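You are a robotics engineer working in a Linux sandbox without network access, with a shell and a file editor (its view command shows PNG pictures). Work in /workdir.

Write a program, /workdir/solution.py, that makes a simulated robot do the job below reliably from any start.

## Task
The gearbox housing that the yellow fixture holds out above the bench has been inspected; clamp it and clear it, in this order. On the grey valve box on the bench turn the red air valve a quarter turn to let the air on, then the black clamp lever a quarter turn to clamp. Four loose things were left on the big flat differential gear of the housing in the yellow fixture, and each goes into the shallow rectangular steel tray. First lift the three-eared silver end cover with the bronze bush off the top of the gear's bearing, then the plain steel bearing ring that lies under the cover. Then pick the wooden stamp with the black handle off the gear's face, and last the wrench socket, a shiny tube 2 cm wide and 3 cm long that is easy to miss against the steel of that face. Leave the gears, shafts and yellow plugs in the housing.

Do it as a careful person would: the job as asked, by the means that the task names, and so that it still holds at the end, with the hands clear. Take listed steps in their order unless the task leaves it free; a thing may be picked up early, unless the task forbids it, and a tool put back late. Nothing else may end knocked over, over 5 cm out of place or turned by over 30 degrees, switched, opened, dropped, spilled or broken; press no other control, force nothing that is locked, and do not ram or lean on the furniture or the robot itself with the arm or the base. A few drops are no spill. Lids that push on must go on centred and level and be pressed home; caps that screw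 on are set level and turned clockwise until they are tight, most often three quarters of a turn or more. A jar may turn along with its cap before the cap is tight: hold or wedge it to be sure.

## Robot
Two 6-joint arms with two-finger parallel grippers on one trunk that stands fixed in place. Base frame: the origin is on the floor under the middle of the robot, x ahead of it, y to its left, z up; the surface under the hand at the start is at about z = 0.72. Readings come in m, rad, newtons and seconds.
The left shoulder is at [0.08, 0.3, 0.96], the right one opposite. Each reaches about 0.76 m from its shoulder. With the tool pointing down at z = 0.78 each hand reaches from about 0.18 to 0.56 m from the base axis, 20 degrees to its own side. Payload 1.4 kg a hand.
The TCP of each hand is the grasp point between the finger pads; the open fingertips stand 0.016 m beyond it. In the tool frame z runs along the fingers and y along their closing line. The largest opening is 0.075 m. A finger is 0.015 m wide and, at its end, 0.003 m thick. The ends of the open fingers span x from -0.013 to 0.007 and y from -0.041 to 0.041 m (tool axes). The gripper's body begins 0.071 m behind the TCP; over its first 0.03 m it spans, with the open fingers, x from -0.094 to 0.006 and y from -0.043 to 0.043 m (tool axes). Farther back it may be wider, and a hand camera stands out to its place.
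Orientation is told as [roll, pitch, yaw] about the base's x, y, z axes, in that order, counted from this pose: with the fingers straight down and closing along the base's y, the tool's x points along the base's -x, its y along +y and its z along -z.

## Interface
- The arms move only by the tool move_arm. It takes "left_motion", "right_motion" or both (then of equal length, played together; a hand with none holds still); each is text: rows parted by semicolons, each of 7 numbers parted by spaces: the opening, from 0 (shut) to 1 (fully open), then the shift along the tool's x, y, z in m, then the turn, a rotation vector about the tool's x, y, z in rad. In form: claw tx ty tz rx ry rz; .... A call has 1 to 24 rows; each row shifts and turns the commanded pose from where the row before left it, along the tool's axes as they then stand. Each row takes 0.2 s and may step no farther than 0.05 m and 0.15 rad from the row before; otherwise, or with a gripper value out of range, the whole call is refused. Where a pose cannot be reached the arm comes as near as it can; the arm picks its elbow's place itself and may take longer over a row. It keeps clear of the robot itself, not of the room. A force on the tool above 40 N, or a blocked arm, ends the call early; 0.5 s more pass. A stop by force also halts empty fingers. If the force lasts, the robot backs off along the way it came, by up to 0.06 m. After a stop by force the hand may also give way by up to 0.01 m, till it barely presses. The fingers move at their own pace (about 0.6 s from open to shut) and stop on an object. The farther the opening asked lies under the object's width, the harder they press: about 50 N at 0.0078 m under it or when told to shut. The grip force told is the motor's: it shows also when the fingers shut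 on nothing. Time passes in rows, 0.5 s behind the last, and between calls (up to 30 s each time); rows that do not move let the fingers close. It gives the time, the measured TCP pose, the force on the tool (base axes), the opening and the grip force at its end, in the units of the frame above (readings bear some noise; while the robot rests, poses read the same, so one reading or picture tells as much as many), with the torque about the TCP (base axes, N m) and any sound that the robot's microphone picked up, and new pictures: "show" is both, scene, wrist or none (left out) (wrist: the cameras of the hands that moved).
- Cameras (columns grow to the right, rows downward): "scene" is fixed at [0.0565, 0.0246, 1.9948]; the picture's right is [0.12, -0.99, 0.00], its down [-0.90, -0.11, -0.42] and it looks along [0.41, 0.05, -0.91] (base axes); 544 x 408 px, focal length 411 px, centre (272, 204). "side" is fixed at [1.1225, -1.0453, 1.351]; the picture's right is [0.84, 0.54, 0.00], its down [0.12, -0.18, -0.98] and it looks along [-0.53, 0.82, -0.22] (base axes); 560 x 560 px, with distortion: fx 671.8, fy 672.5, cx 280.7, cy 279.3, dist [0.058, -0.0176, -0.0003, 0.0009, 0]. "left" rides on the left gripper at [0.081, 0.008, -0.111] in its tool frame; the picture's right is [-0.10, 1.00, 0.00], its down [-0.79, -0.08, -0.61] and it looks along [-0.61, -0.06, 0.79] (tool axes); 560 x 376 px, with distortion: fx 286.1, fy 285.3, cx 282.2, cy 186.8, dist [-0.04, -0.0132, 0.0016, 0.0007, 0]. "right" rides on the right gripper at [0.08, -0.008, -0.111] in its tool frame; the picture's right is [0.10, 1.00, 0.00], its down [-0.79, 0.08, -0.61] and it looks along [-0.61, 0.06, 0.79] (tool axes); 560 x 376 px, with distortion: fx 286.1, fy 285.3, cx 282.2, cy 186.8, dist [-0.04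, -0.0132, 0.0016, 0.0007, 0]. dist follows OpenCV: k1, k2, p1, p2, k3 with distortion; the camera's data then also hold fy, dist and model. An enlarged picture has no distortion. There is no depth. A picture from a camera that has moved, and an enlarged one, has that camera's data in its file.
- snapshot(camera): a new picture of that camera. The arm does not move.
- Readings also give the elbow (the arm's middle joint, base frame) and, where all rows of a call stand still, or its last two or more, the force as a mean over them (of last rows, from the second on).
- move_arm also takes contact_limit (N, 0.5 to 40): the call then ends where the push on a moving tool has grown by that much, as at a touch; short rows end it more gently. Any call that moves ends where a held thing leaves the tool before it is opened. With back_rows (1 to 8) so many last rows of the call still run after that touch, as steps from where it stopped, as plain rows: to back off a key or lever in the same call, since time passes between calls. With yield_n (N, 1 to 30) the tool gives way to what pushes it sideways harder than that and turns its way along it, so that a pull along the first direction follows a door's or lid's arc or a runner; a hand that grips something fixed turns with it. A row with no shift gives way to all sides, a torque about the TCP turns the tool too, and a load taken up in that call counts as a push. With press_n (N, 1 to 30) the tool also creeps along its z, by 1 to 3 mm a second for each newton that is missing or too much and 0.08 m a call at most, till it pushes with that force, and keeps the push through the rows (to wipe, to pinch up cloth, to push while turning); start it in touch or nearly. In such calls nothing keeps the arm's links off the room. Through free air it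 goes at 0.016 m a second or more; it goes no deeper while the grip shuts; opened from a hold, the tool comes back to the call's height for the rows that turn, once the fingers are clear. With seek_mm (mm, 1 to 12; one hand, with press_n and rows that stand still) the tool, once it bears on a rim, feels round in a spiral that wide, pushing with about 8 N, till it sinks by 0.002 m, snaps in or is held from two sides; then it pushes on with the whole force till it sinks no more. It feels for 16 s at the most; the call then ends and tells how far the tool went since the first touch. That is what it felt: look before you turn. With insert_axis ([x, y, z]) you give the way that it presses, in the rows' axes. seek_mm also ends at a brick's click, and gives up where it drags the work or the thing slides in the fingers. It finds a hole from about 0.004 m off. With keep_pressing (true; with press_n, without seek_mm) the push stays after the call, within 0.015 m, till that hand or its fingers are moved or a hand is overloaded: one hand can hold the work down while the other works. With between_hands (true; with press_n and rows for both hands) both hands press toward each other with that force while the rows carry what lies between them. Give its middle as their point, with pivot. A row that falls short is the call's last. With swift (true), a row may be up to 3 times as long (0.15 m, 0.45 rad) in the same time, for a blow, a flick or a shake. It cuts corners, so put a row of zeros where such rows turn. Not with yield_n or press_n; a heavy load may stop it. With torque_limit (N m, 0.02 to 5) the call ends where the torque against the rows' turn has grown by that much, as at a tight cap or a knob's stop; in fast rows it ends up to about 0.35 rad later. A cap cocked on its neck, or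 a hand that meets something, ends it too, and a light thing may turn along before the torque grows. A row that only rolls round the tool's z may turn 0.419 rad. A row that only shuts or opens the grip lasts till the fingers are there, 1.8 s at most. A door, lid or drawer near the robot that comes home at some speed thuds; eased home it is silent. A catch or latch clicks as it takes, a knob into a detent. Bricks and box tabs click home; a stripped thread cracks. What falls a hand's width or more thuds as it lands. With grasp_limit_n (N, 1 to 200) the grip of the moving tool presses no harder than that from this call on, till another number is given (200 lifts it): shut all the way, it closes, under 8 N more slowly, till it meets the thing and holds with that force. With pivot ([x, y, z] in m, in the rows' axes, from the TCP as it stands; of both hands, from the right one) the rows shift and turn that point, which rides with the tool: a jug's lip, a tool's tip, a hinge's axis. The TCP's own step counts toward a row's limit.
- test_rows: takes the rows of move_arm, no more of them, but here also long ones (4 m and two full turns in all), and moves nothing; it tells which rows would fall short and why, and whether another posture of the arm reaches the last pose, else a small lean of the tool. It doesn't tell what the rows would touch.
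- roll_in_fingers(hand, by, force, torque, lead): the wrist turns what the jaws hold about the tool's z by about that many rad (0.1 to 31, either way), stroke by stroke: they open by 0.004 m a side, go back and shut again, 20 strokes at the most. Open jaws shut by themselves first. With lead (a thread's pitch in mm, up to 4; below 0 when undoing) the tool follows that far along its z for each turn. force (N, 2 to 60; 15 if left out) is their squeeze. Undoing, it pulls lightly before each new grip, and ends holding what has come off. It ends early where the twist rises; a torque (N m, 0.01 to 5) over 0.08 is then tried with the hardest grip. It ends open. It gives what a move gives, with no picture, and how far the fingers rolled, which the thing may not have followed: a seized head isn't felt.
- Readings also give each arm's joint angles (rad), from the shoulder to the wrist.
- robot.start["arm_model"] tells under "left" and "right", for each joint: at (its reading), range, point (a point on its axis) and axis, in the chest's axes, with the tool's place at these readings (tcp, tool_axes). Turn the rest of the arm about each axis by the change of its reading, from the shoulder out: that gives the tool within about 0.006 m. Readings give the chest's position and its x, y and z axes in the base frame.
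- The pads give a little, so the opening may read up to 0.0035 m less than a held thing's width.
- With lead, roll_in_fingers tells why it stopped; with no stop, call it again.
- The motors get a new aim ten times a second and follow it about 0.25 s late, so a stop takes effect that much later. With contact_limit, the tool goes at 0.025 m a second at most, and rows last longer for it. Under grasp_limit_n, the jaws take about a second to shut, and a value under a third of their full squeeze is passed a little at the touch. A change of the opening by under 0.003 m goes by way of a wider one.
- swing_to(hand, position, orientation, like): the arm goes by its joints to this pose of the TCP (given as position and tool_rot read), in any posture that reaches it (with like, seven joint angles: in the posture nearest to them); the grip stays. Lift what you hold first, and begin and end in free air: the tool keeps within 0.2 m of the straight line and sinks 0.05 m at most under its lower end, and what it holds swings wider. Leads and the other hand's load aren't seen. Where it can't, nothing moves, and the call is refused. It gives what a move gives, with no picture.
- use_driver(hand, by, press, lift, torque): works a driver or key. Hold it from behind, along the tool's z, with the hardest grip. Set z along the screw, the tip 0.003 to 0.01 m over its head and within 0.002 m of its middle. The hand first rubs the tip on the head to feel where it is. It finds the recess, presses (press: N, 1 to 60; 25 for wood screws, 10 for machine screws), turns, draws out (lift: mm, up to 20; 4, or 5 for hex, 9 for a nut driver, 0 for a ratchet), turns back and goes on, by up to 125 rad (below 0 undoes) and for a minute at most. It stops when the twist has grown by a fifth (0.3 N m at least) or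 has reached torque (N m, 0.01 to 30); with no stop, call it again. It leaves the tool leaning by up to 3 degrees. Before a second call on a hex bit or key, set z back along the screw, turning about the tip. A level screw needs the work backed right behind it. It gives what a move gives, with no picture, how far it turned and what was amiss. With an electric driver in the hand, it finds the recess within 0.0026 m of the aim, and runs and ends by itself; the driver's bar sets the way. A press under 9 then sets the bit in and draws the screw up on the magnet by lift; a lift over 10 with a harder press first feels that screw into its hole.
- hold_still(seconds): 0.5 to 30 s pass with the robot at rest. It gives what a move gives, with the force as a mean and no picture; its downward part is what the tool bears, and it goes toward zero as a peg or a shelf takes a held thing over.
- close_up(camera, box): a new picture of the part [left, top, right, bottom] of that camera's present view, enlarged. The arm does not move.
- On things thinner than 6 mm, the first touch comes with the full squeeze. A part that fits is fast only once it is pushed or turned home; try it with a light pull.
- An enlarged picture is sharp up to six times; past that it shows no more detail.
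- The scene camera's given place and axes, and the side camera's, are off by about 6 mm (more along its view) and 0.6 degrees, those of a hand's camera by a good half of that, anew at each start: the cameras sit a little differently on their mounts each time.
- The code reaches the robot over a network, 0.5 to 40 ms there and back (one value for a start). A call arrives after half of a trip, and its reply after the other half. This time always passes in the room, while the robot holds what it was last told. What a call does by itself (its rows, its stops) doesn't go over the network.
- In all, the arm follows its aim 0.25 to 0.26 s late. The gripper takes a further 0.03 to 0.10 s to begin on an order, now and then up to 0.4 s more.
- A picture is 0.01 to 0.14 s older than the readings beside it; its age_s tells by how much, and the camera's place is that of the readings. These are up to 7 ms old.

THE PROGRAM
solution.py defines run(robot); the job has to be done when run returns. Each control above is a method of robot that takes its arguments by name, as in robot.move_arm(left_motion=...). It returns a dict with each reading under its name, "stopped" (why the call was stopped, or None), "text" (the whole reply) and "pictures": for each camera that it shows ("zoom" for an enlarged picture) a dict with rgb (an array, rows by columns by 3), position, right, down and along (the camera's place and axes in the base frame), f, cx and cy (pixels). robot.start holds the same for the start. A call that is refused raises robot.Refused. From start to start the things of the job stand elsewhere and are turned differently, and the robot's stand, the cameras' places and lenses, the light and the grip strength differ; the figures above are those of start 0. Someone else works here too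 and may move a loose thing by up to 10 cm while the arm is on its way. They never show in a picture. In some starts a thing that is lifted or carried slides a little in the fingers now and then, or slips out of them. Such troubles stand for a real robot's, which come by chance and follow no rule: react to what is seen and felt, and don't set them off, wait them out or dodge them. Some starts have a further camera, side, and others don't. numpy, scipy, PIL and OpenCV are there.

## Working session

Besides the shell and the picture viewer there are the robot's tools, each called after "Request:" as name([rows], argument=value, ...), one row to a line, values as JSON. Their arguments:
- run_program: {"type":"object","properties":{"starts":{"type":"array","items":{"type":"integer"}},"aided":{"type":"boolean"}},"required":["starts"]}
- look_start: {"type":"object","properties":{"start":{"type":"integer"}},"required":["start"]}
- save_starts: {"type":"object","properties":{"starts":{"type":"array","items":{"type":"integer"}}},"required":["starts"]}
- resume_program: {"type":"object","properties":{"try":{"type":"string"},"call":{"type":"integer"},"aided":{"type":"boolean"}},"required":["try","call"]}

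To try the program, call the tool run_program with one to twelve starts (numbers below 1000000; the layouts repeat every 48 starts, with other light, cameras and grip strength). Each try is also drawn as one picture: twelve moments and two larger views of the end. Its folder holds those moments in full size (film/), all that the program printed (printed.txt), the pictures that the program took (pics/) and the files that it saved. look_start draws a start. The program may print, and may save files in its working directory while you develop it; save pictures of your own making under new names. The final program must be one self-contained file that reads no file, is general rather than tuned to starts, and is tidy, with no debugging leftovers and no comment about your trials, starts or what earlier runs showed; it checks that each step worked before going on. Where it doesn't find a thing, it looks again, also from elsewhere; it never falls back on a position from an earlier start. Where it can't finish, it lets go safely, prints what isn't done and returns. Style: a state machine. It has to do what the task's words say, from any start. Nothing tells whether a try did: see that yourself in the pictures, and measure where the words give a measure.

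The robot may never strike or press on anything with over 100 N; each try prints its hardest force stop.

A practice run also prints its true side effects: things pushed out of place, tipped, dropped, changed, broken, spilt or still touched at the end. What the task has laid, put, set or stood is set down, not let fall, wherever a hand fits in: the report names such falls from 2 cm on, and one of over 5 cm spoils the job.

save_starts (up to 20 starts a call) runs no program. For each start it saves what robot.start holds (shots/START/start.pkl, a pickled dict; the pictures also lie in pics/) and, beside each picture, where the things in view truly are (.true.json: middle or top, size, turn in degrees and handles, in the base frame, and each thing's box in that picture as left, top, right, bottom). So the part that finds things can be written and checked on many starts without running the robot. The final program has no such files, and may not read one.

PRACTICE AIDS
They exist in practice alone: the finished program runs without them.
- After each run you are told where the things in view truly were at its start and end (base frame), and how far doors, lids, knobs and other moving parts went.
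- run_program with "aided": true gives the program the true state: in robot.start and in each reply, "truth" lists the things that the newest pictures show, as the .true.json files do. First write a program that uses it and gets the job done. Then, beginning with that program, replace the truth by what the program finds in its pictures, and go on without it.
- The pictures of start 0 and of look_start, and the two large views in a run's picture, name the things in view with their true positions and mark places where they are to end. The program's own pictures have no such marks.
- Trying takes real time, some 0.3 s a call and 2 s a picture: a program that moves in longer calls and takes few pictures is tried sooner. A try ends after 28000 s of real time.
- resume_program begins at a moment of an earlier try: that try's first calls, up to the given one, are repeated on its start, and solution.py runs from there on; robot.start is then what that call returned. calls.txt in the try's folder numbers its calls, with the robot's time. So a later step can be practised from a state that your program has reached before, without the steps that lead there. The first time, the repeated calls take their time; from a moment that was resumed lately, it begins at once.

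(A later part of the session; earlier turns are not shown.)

```bash
cd /workdir; cat src/10_geometry.py src/20_shapes.py src/30_vision.py
```

```text
"""Turns the air valve and the clamp lever, then clears four loose parts off the gear into the steel tray.

Things are found by fitting outlines of their shapes to the pictures. The joints are too soft to trust their readings,
so each hand measures its own error by looking at the things that it is about to work on."""
import collections
import contextlib
import copy
import math
import re
from dataclasses import dataclass, field
from itertools import islice, product
from typing import NamedTuple

import cv2
import numpy as np
from scipy.spatial.transform import Rotation

UP = np.array([0.0, 0.0, 1.0])
TOOL_DOWN = np.diag([-1.0, 1.0, -1.0])
WRIST = np.array([-0.045, 0.0, -0.24])  # in the tool's axes


# ---------------------------------------------------------------- geometry

def rot(vector):
    return cv2.Rodrigues(np.asarray(vector, float))[0]


def rotvec(matrix):
    return Rotation.from_matrix(matrix).as_rotvec()


def level(angle):
    """The level unit vector at a heading in degrees."""
    return np.array([math.cos(math.radians(angle)), math.sin(math.radians(angle)), 0.0])


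def bearing(vector):
    return math.degrees(math.atan2(vector[1], vector[0]))


def wrap(angle):
    return (angle + 180.0) % 360.0 - 180.0


def spin(angle):
    return rot(UP * math.radians(angle))


def attitude(heading, dip, roll=0.0):
    """Tool axes with the fingers along a heading, dipping below the horizon, and the jaws rolled from level."""
    return Rotation.from_euler('ZXY', [heading, roll, dip - 90.0], degrees=True).as_matrix() @ TOOL_DOWN


def angles_of(axes):
    """The heading, dip and roll of tool axes."""
    heading, roll, pitch = Rotation.from_matrix(axes @ TOOL_DOWN).as_euler('ZXY', degrees=True)
    return heading, pitch + 90.0, roll


def squared(axes):
    """The rotation nearest to rounded axes."""
    u, _, vt = np.linalg.svd(axes)
    return u @ vt


class Pose(NamedTuple):
    at: np.ndarray
    axes: np.ndarray

    def point(self, local):
        return self.at + self.axes @ local

    def outward(self, local):
        return Pose(self.point(local.at), self.axes @ local.axes)

    def inward(self, other):
        return Pose((other.at - self.at) @ self.axes, self.axes.T @ other.axes)

    def moved(self, back=0.0, up=0.0):
        """Drawn back level, away from where the fingers point, and raised."""
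        return Pose(self.at - level(angles_of(self.axes)[0]) * back + UP * up, self.axes)

    def backed(self, distance):
        """Drawn back along the fingers."""
        return Pose(self.at - self.axes[:, 2] * distance, self.axes)

    def tipped(self, angle):
        """With the fingers turned up about the wrist."""
        turn = rot([0.0, -math.radians(angle), 0.0])
        return self.outward(Pose(WRIST - turn @ WRIST, turn))

    def swung(self, centre, angle):
        return Pose(centre + spin(angle) @ (self.at - centre), spin(angle) @ self.axes)


def sample_line(line, spacing):
    """Evenly spaced points of a polyline, each with a second point a little farther on."""
    run = np.r_[0, np.cumsum(np.linalg.norm(np.diff(line, axis=0), axis=1))]
    count = max(1, round(run[-1] / spacing))
    steps = (np.arange(count)[:, None] + 0.5) * run[-1] / count + [0.0, 3e-4]
    return np.stack([np.interp(steps, run, line[:, k]) for k in range(3)], -1)


class Solid:
    """An upright prism or cone, in millimetres: a rectangle grown by a radius that may taper from foot to top.

    `seen` names the edges that show in pictures: foot, top, sides."""

    def __init__(self, z, radius=0.0, half=(0, 0), at=(0, 0), seen='fts', tint=None, filled=True, turn=0,
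                 arc=(0, 360), bore=0.0):
        self.z, self.radius, self.bore, self.half, self.at = (np.broadcast_to(pair, 2) / 1000.0
                                                              for pair in (z, radius, bore, half, at))
        self.seen, self.tint, self.filled, self.axes = seen, tint, filled, spin(turn)[:2, :2]
        self.middle = np.r_[self.at, self.z.mean()]
        angles = np.radians(np.linspace(*arc, 73) + 0.01)
        rays = np.stack([np.cos(angles), np.sin(angles)], 1)
        self.loops = [np.c_[(np.sign(rays) * self.half + size * rays) @ self.axes.T + self.at, np.full(73, height)]
                      for sizes in (self.radius, self.bore)[:1 + self.bore.any()]
                      for size, height in zip(sizes, self.z)]

    def edges(self, eye, spacing):
        foot, top = self.loops[:2]
        shown = [line for line, key in zip(self.loops, 'ftft') if key in self.seen]
        if 's' in self.seen:
            sight, middle = foot + top - 2 * eye, self.middle - eye
            spread = sight @ np.cross(middle, UP) / (sight @ middle)
            shown += [np.array([foot[i], top[i]]) for i in (spread.argmin(), spread.argmax())]
        return np.concatenate([sample_line(line, spacing) for line in shown])

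    def distance(self, points):
        flat = np.abs((points[..., :2] - self.at) @ self.axes) - self.half
        x, y, z = flat[..., 0], flat[..., 1], points[..., 2]
        out = np.hypot(np.maximum(x, 0), np.maximum(y, 0)) + np.minimum(np.maximum(x, y), 0)
        across = out - np.interp(z, self.z, self.radius)
        if self.bore.any():
            across = np.maximum(across, np.interp(z, self.z, self.bore) - out)
        along = np.maximum(self.z[0] - z, z - self.z[1])
        return np.where(along > 0, np.hypot(np.maximum(across, 0), along), np.maximum(across, along))


class Wire:
    """An edge through given points, in millimetres."""
    seen, tint, filled, middle = True, None, False, np.zeros(3)

    def __init__(self, points):
        self.points = np.array(points) / 1000.0

    def edges(self, eye, spacing):
        return sample_line(self.points, spacing)


class Thing:
    """A shape in some place: `at` is the origin of its solids, `turn` a heading in degrees or the shape's axes."""

    def __init__(self, shape, at, turn=0.0):
        self.shape, self.at = shape, np.array(at, float)
        self.axes = turn if np.ndim(turn) else spin(turn)
        self.yaw, self.upright = bearing(self.axes[:, 0]), self.axes[2, 2] > 0.99

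    def world(self, local):
        return self.at + np.asarray(local, float) @ self.axes.T

    def local(self, points):
        return (points - self.at) @ self.axes

    def hull(self):
        return self.world(np.concatenate([line for solid in self.shape for line in solid.loops]))

    def footprint(self):
        """The middle of the circle that it stands in, at the height of its lowest point, and that circle's radius."""
        hull = self.hull()
        middle, radius = cv2.minEnclosingCircle(np.float32(hull[:, :2] * 1000))
        return np.r_[np.divide(middle, 1000), hull[:, 2].min()], radius / 1000

    def plinth(self, height):
        """A disc over its footprint, so many millimetres high."""
        at, size = self.footprint()
        return Thing([Solid((-20, height), 1000 * size)], at)

    def shifted(self, shift):
        return Thing(self.shape, self.at + shift, self.axes)

    def swung(self, centre, angle):
        return Thing(self.shape, *Pose(self.at, self.axes).swung(centre, angle))

    def distance(self, points):
        local = self.local(points)
        return np.min([s.distance(local) for s in self.shape if s.filled] + [np.ones(local.shape[:-1])], axis=0)

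    def hides(self, points, eye):
        sight = (eye - points) / np.linalg.norm(eye - points, axis=1, keepdims=True)
        rays = self.local(points[:, None] + sight[:, None] * np.geomspace(0.002, 0.13, 20)[:, None])
        hidden = np.zeros(len(points), bool)
        for solid in self.shape:
            if solid.filled:
                near = np.abs(rays[..., 2] - solid.middle[2]) < np.ptp(solid.z) / 2
                hidden[np.nonzero(near)[0][solid.distance(rays[near]) < -0.0003]] = True
        return hidden

    def sketch(self, view, pixels):
        """Pairs of neighbouring points on the edges, with the tint and a spot inside the solid that each is on.

        Tints count only while the thing stands upright."""
        spacing = pixels * np.linalg.norm(self.at - view.eye) / view.f
        parts = [(solid, solid.edges(self.local(view.eye), spacing)) for solid in self.shape if solid.seen]
        return (self.world(np.concatenate([pairs for _, pairs in parts])),
                np.array([solid.tint if self.upright else None for solid, pairs in parts for _ in pairs]),
                self.world(np.concatenate([0.6 * pairs[:, 0] + 0.4 * solid.middle for solid, pairs in parts])))


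# ---------------------------------------------------------------- shapes, in millimetres

def mark(z, radius=0.0, half=(0, 0), at=(0, 0), **more):
    """An outline that shows in pictures and takes no room."""
    return Solid(z, radius, half, at, seen='t', filled=False, **more)


BENCH_Z = 0.72
FACE_Z = 1.161
HIGH_UP = 1.1  # what is higher than this is on the housing
BOX_HEIGHT = 0.055
SEAT = 0.040

GEAR = [Solid((-30, 0), 92, seen='t'), mark(0, 82), Solid((-1, 9), (65, 62), seen='t'), mark(9, 55),
        Solid((17, 20), 35.5, seen='fs'), Solid((20, 36), (35.5, 31), seen='ts'), Solid((9, 40), 27, seen='s')]
BOLTS = [(78, 106), (4, 115), (-46, 105), (-93, 68), (-113, -32), (-92, -74), (-41, -122), (3, -158)]
HOUSING = ([Solid((-200, -2), 111, seen=''), Solid((-20, -2), 15, (12, 0), (-117, 9), seen='', turn=-4),
            mark(-2, 104, arc=(90, 215)), mark(-2, 7, at=(-130, 9)), mark(-2, 15, at=(-129, 9), arc=(85, 265)),
            Solid((-200, -2), 1, (110, 45), (10, -120), seen='', turn=-42),
            Solid((-30, 30), 31, at=(55, -114), seen=''), Solid((30, 100), 10, at=(55, -114), seen=''),
            Solid((-30, 26), 31, at=(131, 12), seen='')]
           + [mark(-2, 4.5, at=bolt) for bolt in BOLTS]
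           + [mark(-2, 9.5, at=bolt, arc=bearing(bolt) + np.array([-80, 80])) for bolt in BOLTS]
           + [Solid((-30, -2), 3, at=bolt, seen='') for bolt in BOLTS])
BULGES = ([solid for solid in HOUSING if solid.filled]
          + [Solid((-200, -2), radius, at=at, seen='')
             for radius, at in (*zip((11, 11, 10, 11, 16, 13, 16, 16), BOLTS), (113, (0, 0)), (42, (-73, 33)),
                                (15, (-130, 9)), (15, (-117, 8)))])
RING = [Solid((0, 16), 34.3, bore=(31, 25.7))]
EARS = {angle: 40 * level(angle)[:2] for angle in (0, 120, 240)}
COVER = ([Solid((0, 8.5), 35, bore=15), Solid((8.5, 19), 27, bore=15), Solid((19, 31), 14.7, bore=11.7, tint='tan')]
         + [Solid((0, 8.5), 9, at=at, seen='ft', arc=(angle - 110, angle + 110)) for angle, at in EARS.items()]
         + [mark(z, 4.8, at=at) for at in EARS.values() for z in (0, 8.5)])
STAMP = [Solid((0, 3.5), 0, (24, 12), seen='f'), Solid((3.5, 18), 1, (24, 12), tint='tan'),
         Solid((18, 41), (7, 6.2), seen='s', tint='black'), Solid((41, 54), (6.2, 12.3), seen='s', tint='black'),
         Solid((54, 60), (12.3, 13), seen='s'), Solid((60, 68), (13, 8.3), seen='ts')]
SOCKET = [Solid((0, 28), 9.5)]
TRAY = [Solid((0, 25), 12, (73, 93), filled=False, seen='t'), mark(2, 6, (73, 93))]
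VALVE_BOX = [Solid((-55, 0), 3, (66, 121), (25, -90)), mark(0, 0, (7.5, 40), (-31.5, -20)),
             mark(0, 0, (7.5, 45), (-31.5, -150)), Solid((-41, -11), 0, (0, 75), (-45.5, -90), filled=False)]


def lever(tint):
    return [Solid((0, 22), 10.5, seen='fs', tint=tint), Solid((14, 32), 2, (33.5, 3.5), (26, 0), tint=tint)]


FINGER_EDGES = [[(4.4, 41.2, 16.3), (4.4, 45, -8.7), (4.4, 61, -46.7)], [(4.4, 37.3, 13.3), (4.4, 42, -54.5)],
                [(1.4, 38.5, 17.3), (-1.6, 38, 16.5), (-7.6, 38, 14.3), (-19.6, 38.5, 2.3), (-32.8, 39, -12.7),
                 (-48, 40.4, -29)], [(4.4, 45, -61.2), (4.4, 60, -60.9)]]
OPEN_FINGERS = [Wire(np.array(edge) * [1, side, 1]) for edge in FINGER_EDGES for side in (1, -1)]
FINGER_SECTIONS = [(15, -8, 3.5), (8, -14, 4.5), (0, -21, 6), (-9, -29, 7.5), (-20, -39, 12), (-32, -50, 17),
                   (-46, -62, 23.5), (-60, -70, 23.5)]  # place along the finger, upper edge, thickness
FULL_OPENING = 0.075
EMPTY = 0.0015  # the most that the jaws read when they are shut on nothing
FINGERTIP = np.array([0.0065, 0.0, 0.016])  # its lower corner
PAD = np.array([-0.002, 0.0, 0.006])
BLACK_PIVOT = np.array([0.0, -0.125, 0.0])
TRAY_WALLS = [Solid((0, 25), 1, half, at, seen='') for side in (1, -1)
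              for half, at in (((2, 104), (82 * side, 0)), ((84, 2), (0, 102 * side)))]
BENCH = [Solid((-470, -441), 0, (215, 450), (-170, -275), seen='')]  # its front part, from the gear's face
BLUE_TRAY = ([Solid((-441, -423), 1, (3, 170), (-114, -59), seen='')]
             + [Solid((-441, -415), 27, at=(-67, y), seen='') for y in (61, -19, -99, -179)])
TRUNK = Thing([Solid((820, 905), 10, (125, 420), (50, 0), seen='')]
              + [Solid((905, 1010), 60, at=(70, 300 * side), seen='') for side in (1, -1)], np.zeros(3))


# ---------------------------------------------------------------- pictures and model fitting

class View:
    """A picture without distortion, and the pinhole camera that took it."""

    def __init__(self, picture):
        self.eye = np.array(picture['position'], float)
        self.axes = squared(np.stack([picture[k] for k in ('right', 'down', 'along')], 1))
        self.f = float(picture['f'])
        self.centre = np.array([picture['cx'], picture['cy']]) - 0.5
        self.rgb = np.ascontiguousarray(picture['rgb'])
        self.size = np.array(self.rgb.shape[1::-1])
        if picture.get('dist') is not None:
            ideal = np.array([[self.f, 0, self.centre[0]], [0, self.f, self.centre[1]], [0, 0, 1]])
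            real = ideal.copy()
            real[1, 1] = picture.get('fy', self.f)
            maps = cv2.initUndistortRectifyMap(real, np.array(picture['dist'], float), None, ideal,
                                               tuple(self.size), cv2.CV_32FC1)
            self.rgb = cv2.remap(self.rgb, *maps, cv2.INTER_CUBIC, borderMode=cv2.BORDER_REPLICATE)
        self.tone = np.log(self.rgb.astype(np.float32) + 15)
        self.tone -= np.median(self.tone - self.tone.mean(2, keepdims=True), axis=(0, 1)) + np.median(self.tone)
        self.maps = {}

    def placed(self, pose):
        view = copy.copy(self)
        view.eye, view.axes = pose
        return view

    def pixels(self, points):
        local = (points - self.eye) @ self.axes
        return self.centre + self.f * local[..., :2] / np.maximum(local[..., 2:], 1e-3)

    def on_plane(self, pixels, z):
        rays = np.concatenate([(pixels - self.centre) / self.f, np.ones_like(pixels[..., :1])], -1) @ self.axes.T
        return self.eye + rays * (z - self.eye[2]) / rays[..., 2:]

    def shows(self, points, border=2):
        pixels = self.pixels(points)
        return ((pixels > border) & (pixels < self.size - 1 - border)).all(-1)

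    def covered(self, balls):
        """The pixels that show balls, each given by its centre and radius."""
        mask = np.zeros(self.size[::-1], np.uint8)
        for centre, radius in balls:
            size = self.f * radius / max((centre - self.eye) @ self.axes[:, 2], radius)
            cv2.circle(mask, [int(value) for value in self.pixels(centre)], int(size), 1, -1)
        return mask > 0

    def detail(self):
        """The picture without its shading."""
        return cv2.GaussianBlur(self.tone, (0, 0), 0.8) - cv2.GaussianBlur(self.tone, (0, 0), 2.5)

    def edge_map(self, blur):
        """Edge strength, evened out over the picture, as a vector at twice the edge's angle."""
        if blur not in self.maps:
            tone = cv2.GaussianBlur(self.tone, (0, 0), 1.0)
            du, dv = cv2.Sobel(tone, -1, 1, 0) / 8, cv2.Sobel(tone, -1, 0, 1) / 8
            power = (du * du + dv * dv).mean(2)
            scale = cv2.GaussianBlur(power, (0, 0), 2.5) + 0.5 * power + 0.012 ** 2
            vectors = np.dstack([(dv * dv - du * du).mean(2) / scale, (-2 * du * dv).mean(2) / scale])
            self.maps[blur] = cv2.GaussianBlur(vectors, (0, 0), blur) if blur else vectors
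        return self.maps[blur]

    def tint_map(self, tint):
        """From 0 to 1: how much each pixel has that colour."""
        if tint not in self.maps:
            red, green, blue = cv2.split(cv2.GaussianBlur(self.tone, (0, 0), 0.7))
            self.maps[tint] = {
                'tan': np.exp(-((red - green - 0.19) / 0.12) ** 2 - ((green - blue - 0.42) / 0.24) ** 2),
                'red': np.clip((red - green - np.abs(green - blue) - 0.15) / 0.3, 0, 1),
                'black': np.clip((-np.maximum(red, blue) - 0.15) / 0.5, 0, 1)}[tint]
        return self.maps[tint]


class Sketch:
    """What a view would show of some things, to be scored for many trial moves of them at once."""

    def __init__(self, view, things, others=(), border=4, most=600):
        pairs, tints, spots = map(np.concatenate, zip(*(thing.sketch(view, 2.5) for thing in things)))
        free = view.shows(pairs[:, 0], border)
        for thing in (*things, *others):
            free[free] = ~thing.hides(pairs[free, 0], view.eye)
        _, apart = np.unique(view.pixels(pairs[free, 0]) // 3 @ [1, 10000], return_index=True)
        kept = np.nonzero(free)[0][np.sort(apart)][::len(apart) // most + 1]
        self.view, self.pairs = view, pairs[kept]
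        self.spots = {tint: spots[kept][tints[kept] == tint] for tint in sorted(set(tints[kept]) - {None})}

    def scores(self, turns, shifts, blur=0):
        """Edge and tint scores when the things' points p go to turn @ p + shift."""
        view = self.view
        matrices = np.float32(view.axes.T @ turns)
        offsets = np.float32((shifts - view.eye) @ view.axes)[..., None]

        def project(points):
            local = matrices @ np.float32(points.T) + offsets
            scale = np.float32(view.f) / np.maximum(local[:, 2], 1e-3)
            return local[:, 0] * scale + np.float32(view.centre[0]), local[:, 1] * scale + np.float32(view.centre[1])

        if not len(self.pairs):
            return np.zeros((2, len(turns)))
        (u, v), (du, dv) = project(self.pairs[:, 0]), project(self.pairs[:, 1])
        du, dv = du - u, dv - v
        seen = cv2.remap(view.edge_map(blur), u, v, cv2.INTER_LINEAR)
        edges = (seen[..., 0] * (du * du - dv * dv) + seen[..., 1] * 2 * du * dv) / (du * du + dv * dv + 1e-9)
        tints = [cv2.remap(view.tint_map(tint), *project(spots), cv2.INTER_LINEAR).mean(1)
                 for tint, spots in self.spots.items()]
        return np.array([edges.mean(1), np.mean(tints, axis=0) if tints else np.zeros(len(turns))])

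    def information(self, pivot):
        """How firmly the edges pin down a shift and a turn about the pivot: an inverse covariance."""
        points = self.pairs[:, 0]
        pixels = self.view.pixels(points)
        across = (self.view.pixels(self.pairs[:, 1]) - pixels)[:, ::-1] * [1, -1]
        across /= np.linalg.norm(across, axis=1, keepdims=True) + 1e-9
        moves = [*np.eye(3), *(np.cross(axis, points - pivot) for axis in np.eye(3))]
        slopes = np.array([((self.view.pixels(points + 1e-5 * move) - pixels) * across).sum(1) for move in moves]) * 1e5
        return 5 * slopes @ slopes.T / len(points)


class Fit:
    """The rigid move of sketched things that their view bears out best, found by differential evolution.

    The move is a shift (m) and a turn (rad) about the pivot; the columns of `spread` span the likely moves."""

    def __init__(self, sketch, pivot, spread, samples=2000, pull=0.02, allowed=None):
        self.sketch, self.pivot, self.spread = sketch, np.array(pivot, float), np.array(spread, float)
        self.pull, self.allowed, self.free = pull, allowed, self.spread.any(axis=0)
        random = np.random.default_rng(0)
        pool = random.uniform(-1, 1, (samples, 6))
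        if allowed:
            pool = pool[allowed(self.pivot + pool @ self.spread[:3].T)]
        merits = np.concatenate([self.merits(part, 2.5) for part in np.array_split(pool, samples // 500 + 1)])
        size = 120 if samples > 1000 else 50
        pool = pool[np.argsort(-merits)[:size]]
        for blur, rounds, leaders in ((2.5, 12, size // 2), (1.2, 12, size // 4), (0, 22, size // 10)):
            merits = self.merits(pool, blur)
            for _ in range(rounds):
                leader = pool[random.choice(np.argsort(-merits)[:leaders], size)]
                stride = random.uniform(0.2, 0.9, (size, 1))
                near = np.argsort(np.linalg.norm((leader[:, None] - pool) * self.free, axis=2), axis=1)
                a, b = pool[near[np.arange(size), random.integers(0, size // 4, (2, size))]]
                trials = leader + stride * (a - b) + random.normal(0, 0.004 * (blur + 0.3), (size, 6))
                trials = np.clip(trials, -1.5, 1.5)
                gains = self.merits(trials, blur)
                better = gains > merits
                pool[better], merits[better] = trials[better], gains[better]
        best = pool[merits.argmax()][None]
        self.move = self.spread @ best[0]
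        (self.turn,), (self.shift,) = self.moves(best)
        self.edges, self.tint = sketch.scores(*self.moves(best))[:, 0]

    def moves(self, trials):
        turns = Rotation.from_rotvec(trials @ self.spread[3:].T).as_matrix()
        return turns, self.pivot - turns @ self.pivot + trials @ self.spread[:3].T

    def merits(self, trials, blur):
        edges, tints = self.sketch.scores(*self.moves(trials), blur)
        merits = edges + (0.05 + 0.1 * blur) * tints - self.pull * trials ** 2 @ self.free
        if self.allowed:
            merits -= ~self.allowed(self.pivot + trials @ self.spread[:3].T)
        return merits

    def carried(self, thing):
        return Thing(thing.shape, self.turn @ thing.at + self.shift, self.turn @ thing.axes)

    def undone(self, pose):
        """A camera's or hand's pose, moved the other way, so that the things may stay where they are."""
        return Pose(self.shift, self.turn).inward(pose)


def seek(view, things, reach, swing=0.0, others=(), samples=2000, allowed=None, rise=0.0, tilt=0.0):
    """The things, moved together to fit a view, and the fit.

    They slide by up to reach and rise (m), and turn by up to swing and tilt (degrees)."""
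    spread = np.r_[np.broadcast_to(reach, 2), rise, np.radians([tilt, tilt, swing])]
    for border, most in ((-999, 150), (4, 600)):
        fit = Fit(Sketch(view, things, others, border, most), things[0].at, np.diag(spread), samples, 0.005, allowed)
        things = [fit.carried(thing) for thing in things]
        spread, samples = np.minimum(spread, np.repeat([0.004, 0.08], 3)), 500
    return things, fit


def recognise(view, part, spot, reach, others):
    """How a part lies near a spot on a surface, beside other things, and how well that fits the view.

    It is tried on its rests, and then as leaning on something."""
    steps = np.arange(-reach, reach + 0.001, 0.003)
    shifts = np.array([(x, y, 0) for x, y in product(steps, steps) if math.hypot(x, y) < reach + 0.005])
    shifts = shifts[np.min([other.distance(spot + shifts + UP * 0.015) for other in others], axis=0) > 0.005]
    if not len(shifts):
        return None, 0.0
    turns, found = np.broadcast_to(np.eye(3), (len(shifts), 3, 3)), []
    for (tilt, twist), play in [(rest, 2) for rest in part.rests] + [(lean, 18) for lean in part.leans]:
        if play > 2 and max(score for _, score in found) > 0.6:
            break
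        guesses = []
        for heading in range(0, 360, 15):
            thing = Thing(part.shape, spot, spin(heading) @ rot([0, math.radians(tilt), 0]) @ spin(twist))
            thing = thing.shifted(spot - thing.footprint()[0])
            merits = Sketch(view, [thing], most=150).scores(turns, shifts, 3.0)[0]
            guesses.append((merits.max(), thing.shifted(shifts[merits.argmax()])))
        for _, thing in sorted(guesses, key=lambda guess: -guess[0])[:2]:
            (thing,), fit = seek(view, [thing], 0.005, 10, samples=1000, tilt=play)
            found.append((thing, fit.edges - 0.005 * play))
    return max(found, key=lambda pair: pair[1])


def patches(mask):
    """The middles of the patches in a mask, the largest first."""
    _, _, stats, middles = cv2.connectedComponentsWithStats(np.uint8(mask))
    areas = stats[1:, cv2.CC_STAT_AREA]
    return [middles[1 + k] for k in np.argsort(-areas) if areas[k] >= 8]


def odd_spot(view, gear, others):
    """Where a small upright thing breaks the circles of the gear's turned face, and how clearly."""
    radii = np.arange(0.057, 0.0895, 0.001)
    face = (gear.at + np.array([level(angle) for angle in np.arange(0, 360, 0.75)])[:, None] * radii[:, None]
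            + UP * np.interp(radii, [0.062, 0.065], [0.0095, 0.0005])[:, None])
    tone = cv2.remap(cv2.GaussianBlur(view.tone, (0, 0), 0.8), np.float32(view.pixels(face)), None, cv2.INTER_LINEAR)
    steps = np.abs(2 * tone - np.roll(tone, 2, 0) - np.roll(tone, -2, 0)).mean(2)
    steps = np.clip(steps / np.maximum(np.median(steps, axis=0), np.median(steps) + 1e-4) - 2, 0, 4)
    face = face.reshape(-1, 3)
    hidden = np.any([thing.hides(face, view.eye) for thing in (gear, *others)], axis=0)
    steps[cv2.dilate(np.uint8(hidden).reshape(steps.shape), np.ones((9, 7))) > 0] = 0
    slopes, grid = (view.eye - face) / (view.eye - face)[:, 2:], np.arange(-0.1005, 0.101, 0.001)
    votes = [np.histogram2d(*(face - gear.at + slopes * (z - face[:, 2:])).T[:2], grid, weights=steps.ravel())[0]
             for z in gear.at[2] + np.linspace(0.004, 0.024, 5)]
    votes = cv2.GaussianBlur(np.mean(votes, axis=0), (0, 0), 5)
    return gear.at + np.r_[grid[list(np.unravel_index(votes.argmax(), votes.shape))] + 0.0005, 0], votes.max()
```

```bash
cd /workdir; cat src/40_arm.py src/50_cell.py
```

```text
# ---------------------------------------------------------------- the arms

class Trouble(Exception):
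    """A step did not work out."""


class Chain:
    """The joints of one arm, to tell beforehand which poses it reaches."""

    def __init__(self, start, side):
        model = start['arm_model'][side]
        chest, origin = np.array(start['chest axes'], float).T, np.array(start['chest position'], float)
        self.free = [k for k, (low, high) in enumerate(model['range']) if high > low]
        self.at = np.array(model['at'])[self.free]
        self.low, self.high = np.array(model['range'])[self.free].T + [[0.04], [-0.04]]
        self.high[3] = min(self.high[3], 1.25)  # bent farther, the gripper can meet the wrist
        self.points = np.array(model['point'])[self.free] @ chest.T + origin
        self.axes = np.array(model['axis'])[self.free] @ chest.T
        self.tool = Pose(chest @ model['tcp'] + origin, squared(chest @ np.array(model['tool_axes']).T))
        self.shoulder = self.points[1]

    def forward(self, angles):
        """The tool's pose and its Jacobian."""
        turn, shift, points, axes = np.eye(3), np.zeros(3), [], []
        for point, axis, change in zip(self.points, self.axes, angles - self.at):
            points.append(turn @ point + shift)
            axes.append(turn @ axis)
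            joint = rot(axis * change)
            turn, shift = turn @ joint, turn @ (point - joint @ point) + shift
        tool = Pose(turn @ self.tool.at + shift, turn @ self.tool.axes)
        return tool, np.vstack([np.cross(axes, tool.at - np.array(points)).T, np.transpose(axes)])

    def solve(self, pose, bend, slack=0.0):
        """The nearest joint readings with the elbow's at `bend` or more, and whether they give the pose."""
        angles, low, scale = self.at, np.r_[self.low[:2], bend, self.low[3:]], np.repeat([1, 0.2], 3)
        for _ in range(25):
            tool, jacobian = self.forward(angles + slack)
            miss = np.r_[pose.at - tool.at, cv2.Rodrigues(pose.axes @ tool.axes.T)[0].ravel()] * scale
            if np.linalg.norm(miss) < 5e-4:
                return angles, True
            jacobian *= scale[:, None]
            step = jacobian.T @ np.linalg.solve(jacobian @ jacobian.T + 1e-5 * np.eye(6), miss)
            angles = np.clip(angles + step / max(1, np.abs(step).max() / 0.4), low, self.high)
        return angles, False


class Belief:
    """A Kalman filter for how a hand truly stands at one site.

    It holds how far each joint is off its reading, and how far the site is off where the scene camera puts it."""
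    SPREAD = np.r_[np.radians([0.8, 0.8, 1.0, 4.0, 1.5, 1.2]), 0.007, 0.007, 0.005]
    DRIFT = np.r_[np.radians([0.07, 0.07, 0.1, 0.3, 0.25, 0.25]), 0.0005, 0.0005, 0.0005]

    def __init__(self):
        self.error, self.doubt, self.angles = np.zeros(9), np.diag(self.SPREAD ** 2), None

    def drift(self, angles):
        if self.angles is not None:
            self.doubt += np.diag(self.DRIFT ** 2) * (1 + 6 * np.linalg.norm(angles - self.angles))
        self.angles = angles

    def learn(self, jacobian, move, information):
        expected = jacobian @ self.doubt @ jacobian.T
        gain = self.doubt @ jacobian.T @ np.linalg.inv(expected)
        self.error += gain @ move
        self.doubt -= gain @ (expected - np.linalg.inv(np.linalg.inv(expected) + information)) @ gain.T


class Hand:
    """One arm. Its poses are true ones: the readings plus an error that the hand's camera measures."""

    def __init__(self, robot, side):
        self.robot, self.side, self.reply = robot, side, robot.start
        self.outward = 1 if side == 'left' else -1
        self.chain = Chain(robot.start, side)
        self.command = self.reading()
        self.claw, self.laden = 1.0, False
        self.site, self.beliefs = None, collections.defaultdict(Belief)
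        self.camera = View(robot.start['pictures'][side])
        self.mount = self.find_mount(self.camera)

    def find_mount(self, view):
        """Where the camera sits on the hand, from its picture of the open fingers."""
        view = view.placed(self.reading().inward(Pose(view.eye, view.axes)))
        fit = Fit(Sketch(view, [Thing(OPEN_FINGERS, np.zeros(3))]), view.eye, 0.013 * np.eye(6), 3000)
        return fit.undone(Pose(view.eye, view.axes)) if fit.edges > 0.35 else Pose(view.eye, view.axes)

    def reading(self):
        turn = Rotation.from_euler('xyz', self.reply[self.side + '_tool_rot']).as_matrix()
        return Pose(np.array(self.reply[self.side + '_position'], float), turn @ TOOL_DOWN)

    def angles(self):
        return np.array(self.reply[self.side + '_joint angles'])[self.chain.free]

    def error_at(self, angles):
        """The tool's true pose at some joint readings, in the axes of the pose that is read there."""
        error = self.beliefs[self.site].error
        true = self.chain.forward(angles + error[:6])[0]
        return self.chain.forward(angles)[0].inward(Pose(true.at + error[6:], true.axes))

    def pose(self):
        return self.reading().outward(self.error_at(self.angles()))

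    def solve(self, pose):
        error = self.beliefs[self.site].error
        return self.chain.solve(Pose(pose.at - error[6:], pose.axes), 0.52, error[:6])

    def as_read(self, pose):
        return pose.outward(self.error_at(self.solve(pose)[0]).inward(Pose(np.zeros(3), np.eye(3))))

    def width(self):
        return self.reply[self.side + '_grip_width']

    def lag(self):
        return np.linalg.norm(self.command.at - self.reading().at)

    def reaches(self, *poses):
        return all(self.solve(pose)[1] for pose in poses)

    def within_reach(self, command):
        """A commanded pose, with the fingers as much flatter as keeps the elbow from straightening."""
        poses = [Pose(command.at, command.axes @ rot([0, -tilt, 0])) for tilt in np.arange(0, 0.35, 0.01)]
        return next((pose for pose in poses if self.chain.solve(pose, 0.48)[1]), command)

    def heading_to(self, point):
        return bearing(point - self.chain.shoulder)

    def steepest(self, at, heading, dips):
        """The pose at a point with the first of the dips that the arm can take."""
        poses = [Pose(at, attitude(heading, dip)) for dip in dips]
        return next((pose for pose in poses if self.reaches(pose)), poses[-1])

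    def send(self, rows, **options):
        """Play rows. Gives how many of them ran, since a row that is out of reach ends the call."""
        text = '; '.join(' '.join('%.5f' % value for value in (self.claw, *row)) for row in rows)
        self.reply = self.robot.move_arm(**{self.side + '_motion': text}, **options)
        stopped, short = self.reply['stopped'], re.search(r'out of reach.*?row (\d+)', self.reply['text'])
        for row in rows:
            self.command = self.command.outward(Pose(row[:3], rot(row[3:])))
        sagging = self.laden and self.lag() < 0.06
        if stopped or short:
            self.command = self.reading()
        if stopped and not (sagging and 'blocked' in stopped):
            raise Trouble('the %s arm %s' % (self.side, stopped))
        return int(short[1]) if short else len(rows)

    def steps(self, goals, pace):
        """Poses on straight lines from the commanded one through the goals, starting and ending gently."""
        knots = [self.command, *goals]
        turns = [rotvec(a.axes.T @ b.axes) for a, b in zip(knots, goals)]
        run = np.cumsum([0] + [max(np.linalg.norm(b.at - a.at), np.linalg.norm(turn) / 3, 1e-6)
                               for a, b, turn in zip(knots, goals, turns)])
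        count = math.ceil(run[-1] / pace) + 1
        strides = np.minimum(np.minimum(np.arange(count), np.arange(count)[::-1]) + 1, 2)
        places = np.interp(np.cumsum(strides) / strides.sum() * run[-1], run, np.arange(len(knots)))
        return [Pose(knots[k].at + (place - k) * (knots[k + 1].at - knots[k].at),
                     knots[k].axes @ rot((place - k) * turns[k]))
                for place, k in zip(places, np.minimum(places.astype(int), len(turns) - 1))]

    def follow(self, goals, pace, lead=0.03, **options):
        """Go through the goals, leading the command by what the soft joints now trail it, up to lead (m)."""
        reading = self.reading()
        lag = np.r_[self.command.at - reading.at, rotvec(self.command.axes @ reading.axes.T)]
        lag *= min(1.0, lead / (np.linalg.norm(lag[:3]) + 1e-9))
        poses = self.steps([self.within_reach(Pose(goal.at + lag[:3], rot(lag[3:]) @ goal.axes))
                            for goal in map(self.as_read, goals)], pace)
        for _ in range(8):
            rows = [before.inward(pose) for before, pose in zip([self.command, *poses], poses[:24])]
            poses = poses[self.send([np.r_[row.at, rotvec(row.axes)] for row in rows], **options):]
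            if not poses:
                return
            poses = self.steps(poses[1:] or poses, pace)
        raise Trouble('the way is beyond the reach of the %s arm' % self.side)

    def travel(self, *goals, **options):
        self.follow(goals, 0.02 if self.laden else 0.035, **options)

    def creep(self, *goals, **options):
        self.follow(goals, 0.008, **options)

    def aim(self, point):
        """Bring the TCP in line with a point by the wrist alone, whose joints stick the least."""
        for _ in range(4):
            angles = self.chain.solve(self.command, 0.3)[0]
            tool, jacobian = self.chain.forward(angles)
            turn = np.linalg.lstsq(jacobian[:3, 3:5], point - self.pose().at, rcond=None)[0]
            size = np.linalg.norm(jacobian[:3, 3:5] @ turn)
            if size < 0.002:
                return
            angles = angles + np.r_[0, 0, 0, turn * min(1.0, 0.008 / size), 0]
            row = tool.inward(self.chain.forward(angles)[0])
            self.send([np.r_[row.at, rotvec(row.axes)], np.zeros(6)])

    def stroke(self, way):
        """Come down to a way and push along it until its end, a firm stop, or a lever that snaps free; then rise."""
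        places = np.array([pose.at for pose in way])
        self.travel(way[0].moved(up=0.065))
        self.creep(way[0].moved(up=0.04))
        self.creep(way[0])
        for _ in range(30):
            gaps = np.linalg.norm((places - self.pose().at)[:, :2], axis=1)
            left = len(way) - 1 - gaps.argmin()
            if left == 0 or gaps.min() > 0.010 or self.lag() > (0.028 if left < 12 else 0.088):
                break
            self.creep(way[min(gaps.argmin() + 6, len(way) - 1)], lead=0.09)
        self.creep(self.pose(), lead=0.0)
        self.travel(self.pose().moved(up=0.06), lead=0.0)

    def open_to(self, width):
        self.claw = min(width / FULL_OPENING, 1.0)
        self.send(np.zeros((3, 6)), grasp_limit_n=200)

    def share_in_view(self, pose, points):
        return self.camera.placed(pose.outward(self.mount)).shows(points, 20).mean()

    def look(self):
        self.reply = self.robot.hold_still(seconds=0.5)
        picture = self.robot.snapshot(camera=self.side)['pictures'][self.side]
        return View(picture).placed(self.pose().outward(self.mount))

    def register(self, things, others=()):
        """Look at known things, which others may hide, and learn the hand's error from them. Gives the view."""
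        view, belief = self.look(), self.beliefs[self.site]
        first = belief.angles is None
        belief.drift(self.angles())
        jacobian = np.c_[self.chain.forward(self.angles())[1], np.eye(6, 3)]
        spread = 2.5 * np.linalg.cholesky(jacobian @ belief.doubt @ jacobian.T)
        start = pose = self.pose()
        rough = (1, 30000, -50, 200) if first else (1, 4000, -5, 200)
        for share, samples, border, most in (rough, (0.3, 1000, 4, 600)):
            sketch = Sketch(view.placed(pose.outward(self.mount)), things, others, border, most)
            fit = Fit(sketch, pose.at, share * spread, samples, 0.02 * share)
            pose = fit.undone(pose)
        if fit.edges < (0.24 if first else 0.2):
            del self.beliefs[self.site]
            raise Trouble('the %s hand does not recognise what is before it' % self.side)
        belief.learn(jacobian, np.r_[pose.at - start.at, rotvec(pose.axes @ start.axes.T)], sketch.information(pose.at))
        return view.placed(self.pose().outward(self.mount))

    def bulk(self):
        """Balls (centre, radius) that hold the whole arm."""
        tool = self.pose()
        joints = [self.chain.shoulder, self.reply[self.side + '_elbow'], tool.point(WRIST), tool.backed(0.04).at]
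        balls = [(centre, 0.085) for a, b in zip(joints, joints[1:]) for centre in np.linspace(a, b, 8)]
        return [*balls, (tool.point(self.mount.at), 0.05)]

    def outline(self, opening):
        """Balls (centres in the tool's axes, radii) that stand for the fingers, the body and the camera."""
        balls = [(x, side * (opening * 500 + y), z, 1.5)
                 for z, upper, thick in FINGER_SECTIONS for side in (1, -1)
                 for x, y in ((5, 1.5), (5, thick - 1.5), (upper / 2, thick - 1.5), (upper + 1.5, 1.5))]
        balls += [(x, y, z, 6) for x in (0, -45, -88) for y in (-50, -25, 0, 25, 50) for z in (-72, -100)]
        balls += [(-40, 0, z, 40) for z in (-140, -180, -220)]
        balls += [(x, 8 * self.outward, -115, radius) for x, radius in ((20, 9), (38, 9), (56, 9), (81, 13))]
        balls = np.array(balls) / 1000.0
        return balls[:, :3], balls[:, 3]

    def clearance(self, at, axes, opening, obstacles):
        """The least gap between the hand and the obstacles, for one tool position or many."""
        centres, radii = self.outline(opening)
        points = np.asarray(at)[..., None, :] + centres @ axes.T
        return np.min([(thing.distance(points) - radii).min(-1) for thing in obstacles], axis=0)


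# ---------------------------------------------------------------- where things are

class Pinch(NamedTuple):
    """A place to hold a fallen part by, in millimetres about its axis, which recurs every so many degrees."""
    radius: float
    z: float
    width: float
    closing: tuple = (1, 0, 0)  # the line of the jaws: outward, round the axis, along it
    every: int = 15

    def opening(self):
        return min(self.width / 1000 + 0.024, FULL_OPENING)


@dataclass(eq=False)
class Part:
    """A loose thing to be cleared. Lengths are in metres."""
    name: str
    shape: list
    tips: float          # height of the fingertips above its foot, to take it off the gear
    opening: float       # of the jaws as they come in for that
    widths: tuple        # least and most between the jaws when they hold it so
    corner: tuple        # of the tray that it goes to
    rests: list          # the ways that it can lie after a fall, each a tilt and a twist in degrees
    leans: list          # and, roughly, lean on something
    pinches: list
    place: str = 'gear'  # or 'astray', 'tray', 'lost'
    thing: Thing = None  # as it was last seen
    stood: Thing = None  # as it last stood on the gear
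    missed: list = field(default_factory=list)     # headings from which the hand did not get it
    searches: list = field(default_factory=list)   # whether each found it
    ruled_out: list = field(default_factory=list)  # what was mistaken for it, or could not be got at


class Cell:
    """What the cameras have shown of the work place."""

    def __init__(self, robot, hands):
        self.robot, self.hands = robot, hands
        self.cover = Part('end cover', COVER, 0.019, 0.045, (0.025, 0.033), (1, 1),
                          [(0, 0), (180, 0), (138, 22), (138, 98)], [(22, 0), (22, 60), (158, 0), (158, 60)],
                          [Pinch(0, 25, 29), Pinch(0, 14, 54), Pinch(25, 4, 20), Pinch(24, 9.5, 19, (0, 0, 1)),
                           Pinch(41, 4, 18, (0, 1, 0), 120)])
        self.ring = Part('bearing ring', RING, -0.003, 0.075, (0.063, 0.071), (-1, -1),
                         [(0, 0), (180, 0)], [(22, 0), (158, 0)],
                         [Pinch(30, 8, 9), Pinch(0, 8, 68.6)])
        self.stamp = Part('stamp', STAMP, 0.041, 0.050, (0.010, 0.028), (1, -1),
                          [(0, 0), (103, 0), (91, 90)], [(25, 0), (25, 90), (65, 0), (65, 90), (115, 90)],
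                          [Pinch(0, 57, 26), Pinch(0, 31, 14)])
        self.socket = Part('socket', SOCKET, 0.011, 0.042, (0.016, 0.031), (-1, 1),
                           [(0, 0), (85, 0)], [],
                           [Pinch(0, 14, 19), Pinch(0, 14, 28, (0, 0, 1))])
        self.parts = [self.cover, self.ring, self.stamp, self.socket]
        self.gear = self.box = self.tray = self.levers = None
        self.scene = View(robot.start['pictures']['scene'])
        self.backdrop = np.full(self.scene.rgb.shape, np.nan)

    def next_part(self):
        return next((part for part in self.parts if part.place in ('gear', 'astray')), None)

    def things_on(self, place, *but):
        return [part.thing for part in self.parts if part.thing and part.place == place and part not in but]

    def accounted_for(self, part):
        return self.things_on('tray') + part.ruled_out

    def fixed(self, shape):
        return Thing(shape, self.gear.at, self.gear.yaw)

    def in_tray(self, thing):
        return (np.abs(self.tray.local(thing.hull())[:, :2]) < TRAY[0].half + TRAY[0].radius + 0.002).all()

    # ---- pictures

    def snapshot(self, camera):
        return View(self.robot.snapshot(camera=camera)['pictures'][camera])

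    def overview(self):
        self.scene = self.snapshot('scene')
        return self.scene

    def views(self):
        """The overview, and then what each other camera shows."""
        yield self.scene
        yield from (self.snapshot(camera) for camera in self.robot.start['pictures'] if camera != 'scene')

    def close_up(self, point, radius):
        scene = self.scene
        half = radius * scene.f / np.linalg.norm(point - scene.eye) * scene.size / scene.size[1]
        corner = np.clip(scene.pixels(point) - half, 0, scene.size - 2 * half)
        box = [int(value) for value in (*corner, *(corner + 2 * half))]
        return View(self.robot.close_up(camera='scene', box=box)['pictures']['zoom'])

    def bare_detail(self):
        """The detail of the overview, with no numbers where the arms are."""
        arms = self.scene.covered(ball for hand in self.hands for ball in hand.bulk())
        return np.where(arms[..., None], np.nan, self.scene.detail())

    def keep_backdrop(self):
        """Note how the work place looks, wherever the arms do not hide it."""
        now = self.bare_detail()
        self.backdrop = np.where(np.isnan(now), self.backdrop, now)

    def changes(self, part):
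        """Spots on the bench where something of a part's size has come into the overview, the plainest first."""
        scene, now = self.scene, self.bare_detail()
        fresh = np.abs(now - self.backdrop)
        change = np.minimum(fresh, np.abs(now)) - 0.5 * cv2.dilate(np.nan_to_num(abs(self.backdrop)), np.ones((3, 3)))
        change = np.clip(np.nan_to_num(change.max(2)) - 3 * np.nanmedian(fresh), 0, 0.06)
        known = [(at + UP * 0.01, size + 0.01) for at, size in map(Thing.footprint, self.accounted_for(part))]
        change[scene.covered(known + [(point, 0.009) for point in Sketch(scene, [self.tray]).pairs[:, 0]])] = 0
        size = Thing(part.shape, UP).footprint()[1] * scene.f / np.linalg.norm(self.tray.at - scene.eye)
        change = cv2.GaussianBlur(change, (0, 0), 0.75 * size + 1)
        rows, columns = np.nonzero((change > 0.005) & (change == cv2.dilate(change, np.ones((9, 9)))))
        for pixel in np.c_[columns, rows][np.argsort(-change[rows, columns])]:
            low, high = (scene.on_plane(pixel, z) - UP * 0.01 for z in (BENCH_Z + 0.01, FACE_Z))
            if self.fixed(BENCH).distance(low) < 0.01 < min(self.box.distance(low), self.fixed(BULGES).distance(high)):
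                yield low

    # ---- finding things: each tells whether it did

    def find_box(self, view):
        found = []
        for pixel in patches(view.tint_map('red') > 0.5)[:8]:
            box = Thing(VALVE_BOX, view.on_plane(pixel, BENCH_Z + BOX_HEIGHT + 0.025) - UP * 0.025)
            things = [box, Thing(lever('red'), box.at, -90), Thing(lever('black'), box.world(BLACK_PIVOT))]
            found.append(seek(view, things, 0.035, 100, samples=5000))
        if not found:
            return False
        things, _ = max(found, key=lambda pair: pair[1].edges)
        view = self.close_up(things[0].world([0.02, -0.09, 0]), 0.16)
        (self.box, *self.levers), fit = seek(view, things, 0.02, 8, samples=10000)
        return fit.edges > 0.38

    def find_gear(self, view):
        at = np.array([0.6, 0.0, FACE_Z])
        things = [Thing(GEAR, at), Thing(RING, at + UP * SEAT), Thing(COVER[:3], at + UP * (SEAT + 0.016))]
        things, _ = seek(view, things, (0.3, 0.6), samples=40000)
        view = self.close_up(things[0].at, 0.17)
        (gear, self.ring.thing, cover), fit = seek(view, things, 0.02, samples=4000)
        (self.cover.thing,), _ = seek(view, [Thing(COVER, cover.at)], 0.002, 60)
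        (housing,), _ = seek(view, [Thing(HOUSING, gear.at, self.box.yaw)], 0.002, 10, [gear], 1000)
        self.gear = Thing(GEAR + HOUSING, gear.at, housing.yaw)
        return fit.edges > 0.25

    def find_tray(self, view):
        """Anywhere on the bench at first, and later near where it was; what lies in it has gone along."""
        old = self.tray or Thing(TRAY, [0.42, 0, BENCH_Z])
        reach, samples = (0.12, 20000) if self.tray else ((0.3, 0.6), 100000)
        (tray,), _ = seek(view, [old], reach, 90, samples=samples)
        (tray,), fit = seek(self.close_up(tray.at, 0.16), [tray], 0.015, 5, [TRUNK], 4000)
        if fit.edges < 0.48:
            return False
        self.tray = Thing(TRAY, tray.at, old.yaw + wrap(2 * (tray.yaw - old.yaw)) / 2)
        for part in self.parts:
            if part.place == 'tray':
                part.thing = part.thing.swung(old.at, self.tray.yaw - old.yaw).shifted(tray.at - old.at)
        return True

    def find_on_gear(self, part, view):
        """Standing on the gear: where it was last, or else anywhere on the face."""
        others = self.things_on('gear', part, self.socket)
        if part is self.socket:
            at, clearness = odd_spot(view, self.gear, others)
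            if clearness > 1.2:
                part.thing = part.stood = Thing(SOCKET, at)
            return clearness > 1.2

        def on_face(points):
            return np.abs(np.linalg.norm(points - self.gear.at, axis=1) - 0.078) < 0.016

        guess = part.thing
        for _ in range(2):
            if guess:
                (thing,), fit = seek(view, [guess], 0.008, 15 * (part is not self.ring), [self.gear, *others])
                if fit.edges > 0.38:
                    part.thing = part.stood = thing
                    return True
            if part is self.stamp:
                (guess,), _ = seek(view, [Thing(STAMP, self.gear.at)], 0.094, 90, samples=200000, allowed=on_face)
        return False

    def recognise(self, view, part, spot, reach):
        taken = [thing.plinth(30) for thing in self.accounted_for(part)]
        return recognise(view, part, spot, reach, [self.box, self.fixed(GEAR + BLUE_TRAY), *taken])

    def find_fallen(self, part, spots):
        """Any way up, round the likeliest of some spots. Each has a reach, and a wide one holds more look-alikes."""
        found, most = None, 0.37
        for spot, reach in spots:
            thing, score = self.recognise(self.close_up(spot, reach + 0.06), part, spot, reach)
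            if score - 0.8 * reach > most:
                found, most = thing, score - 0.8 * reach
            if most > 0.55:
                break
        if found:
            part.thing, part.place = found, 'tray' if self.in_tray(found) else 'astray'
        return found is not None
```

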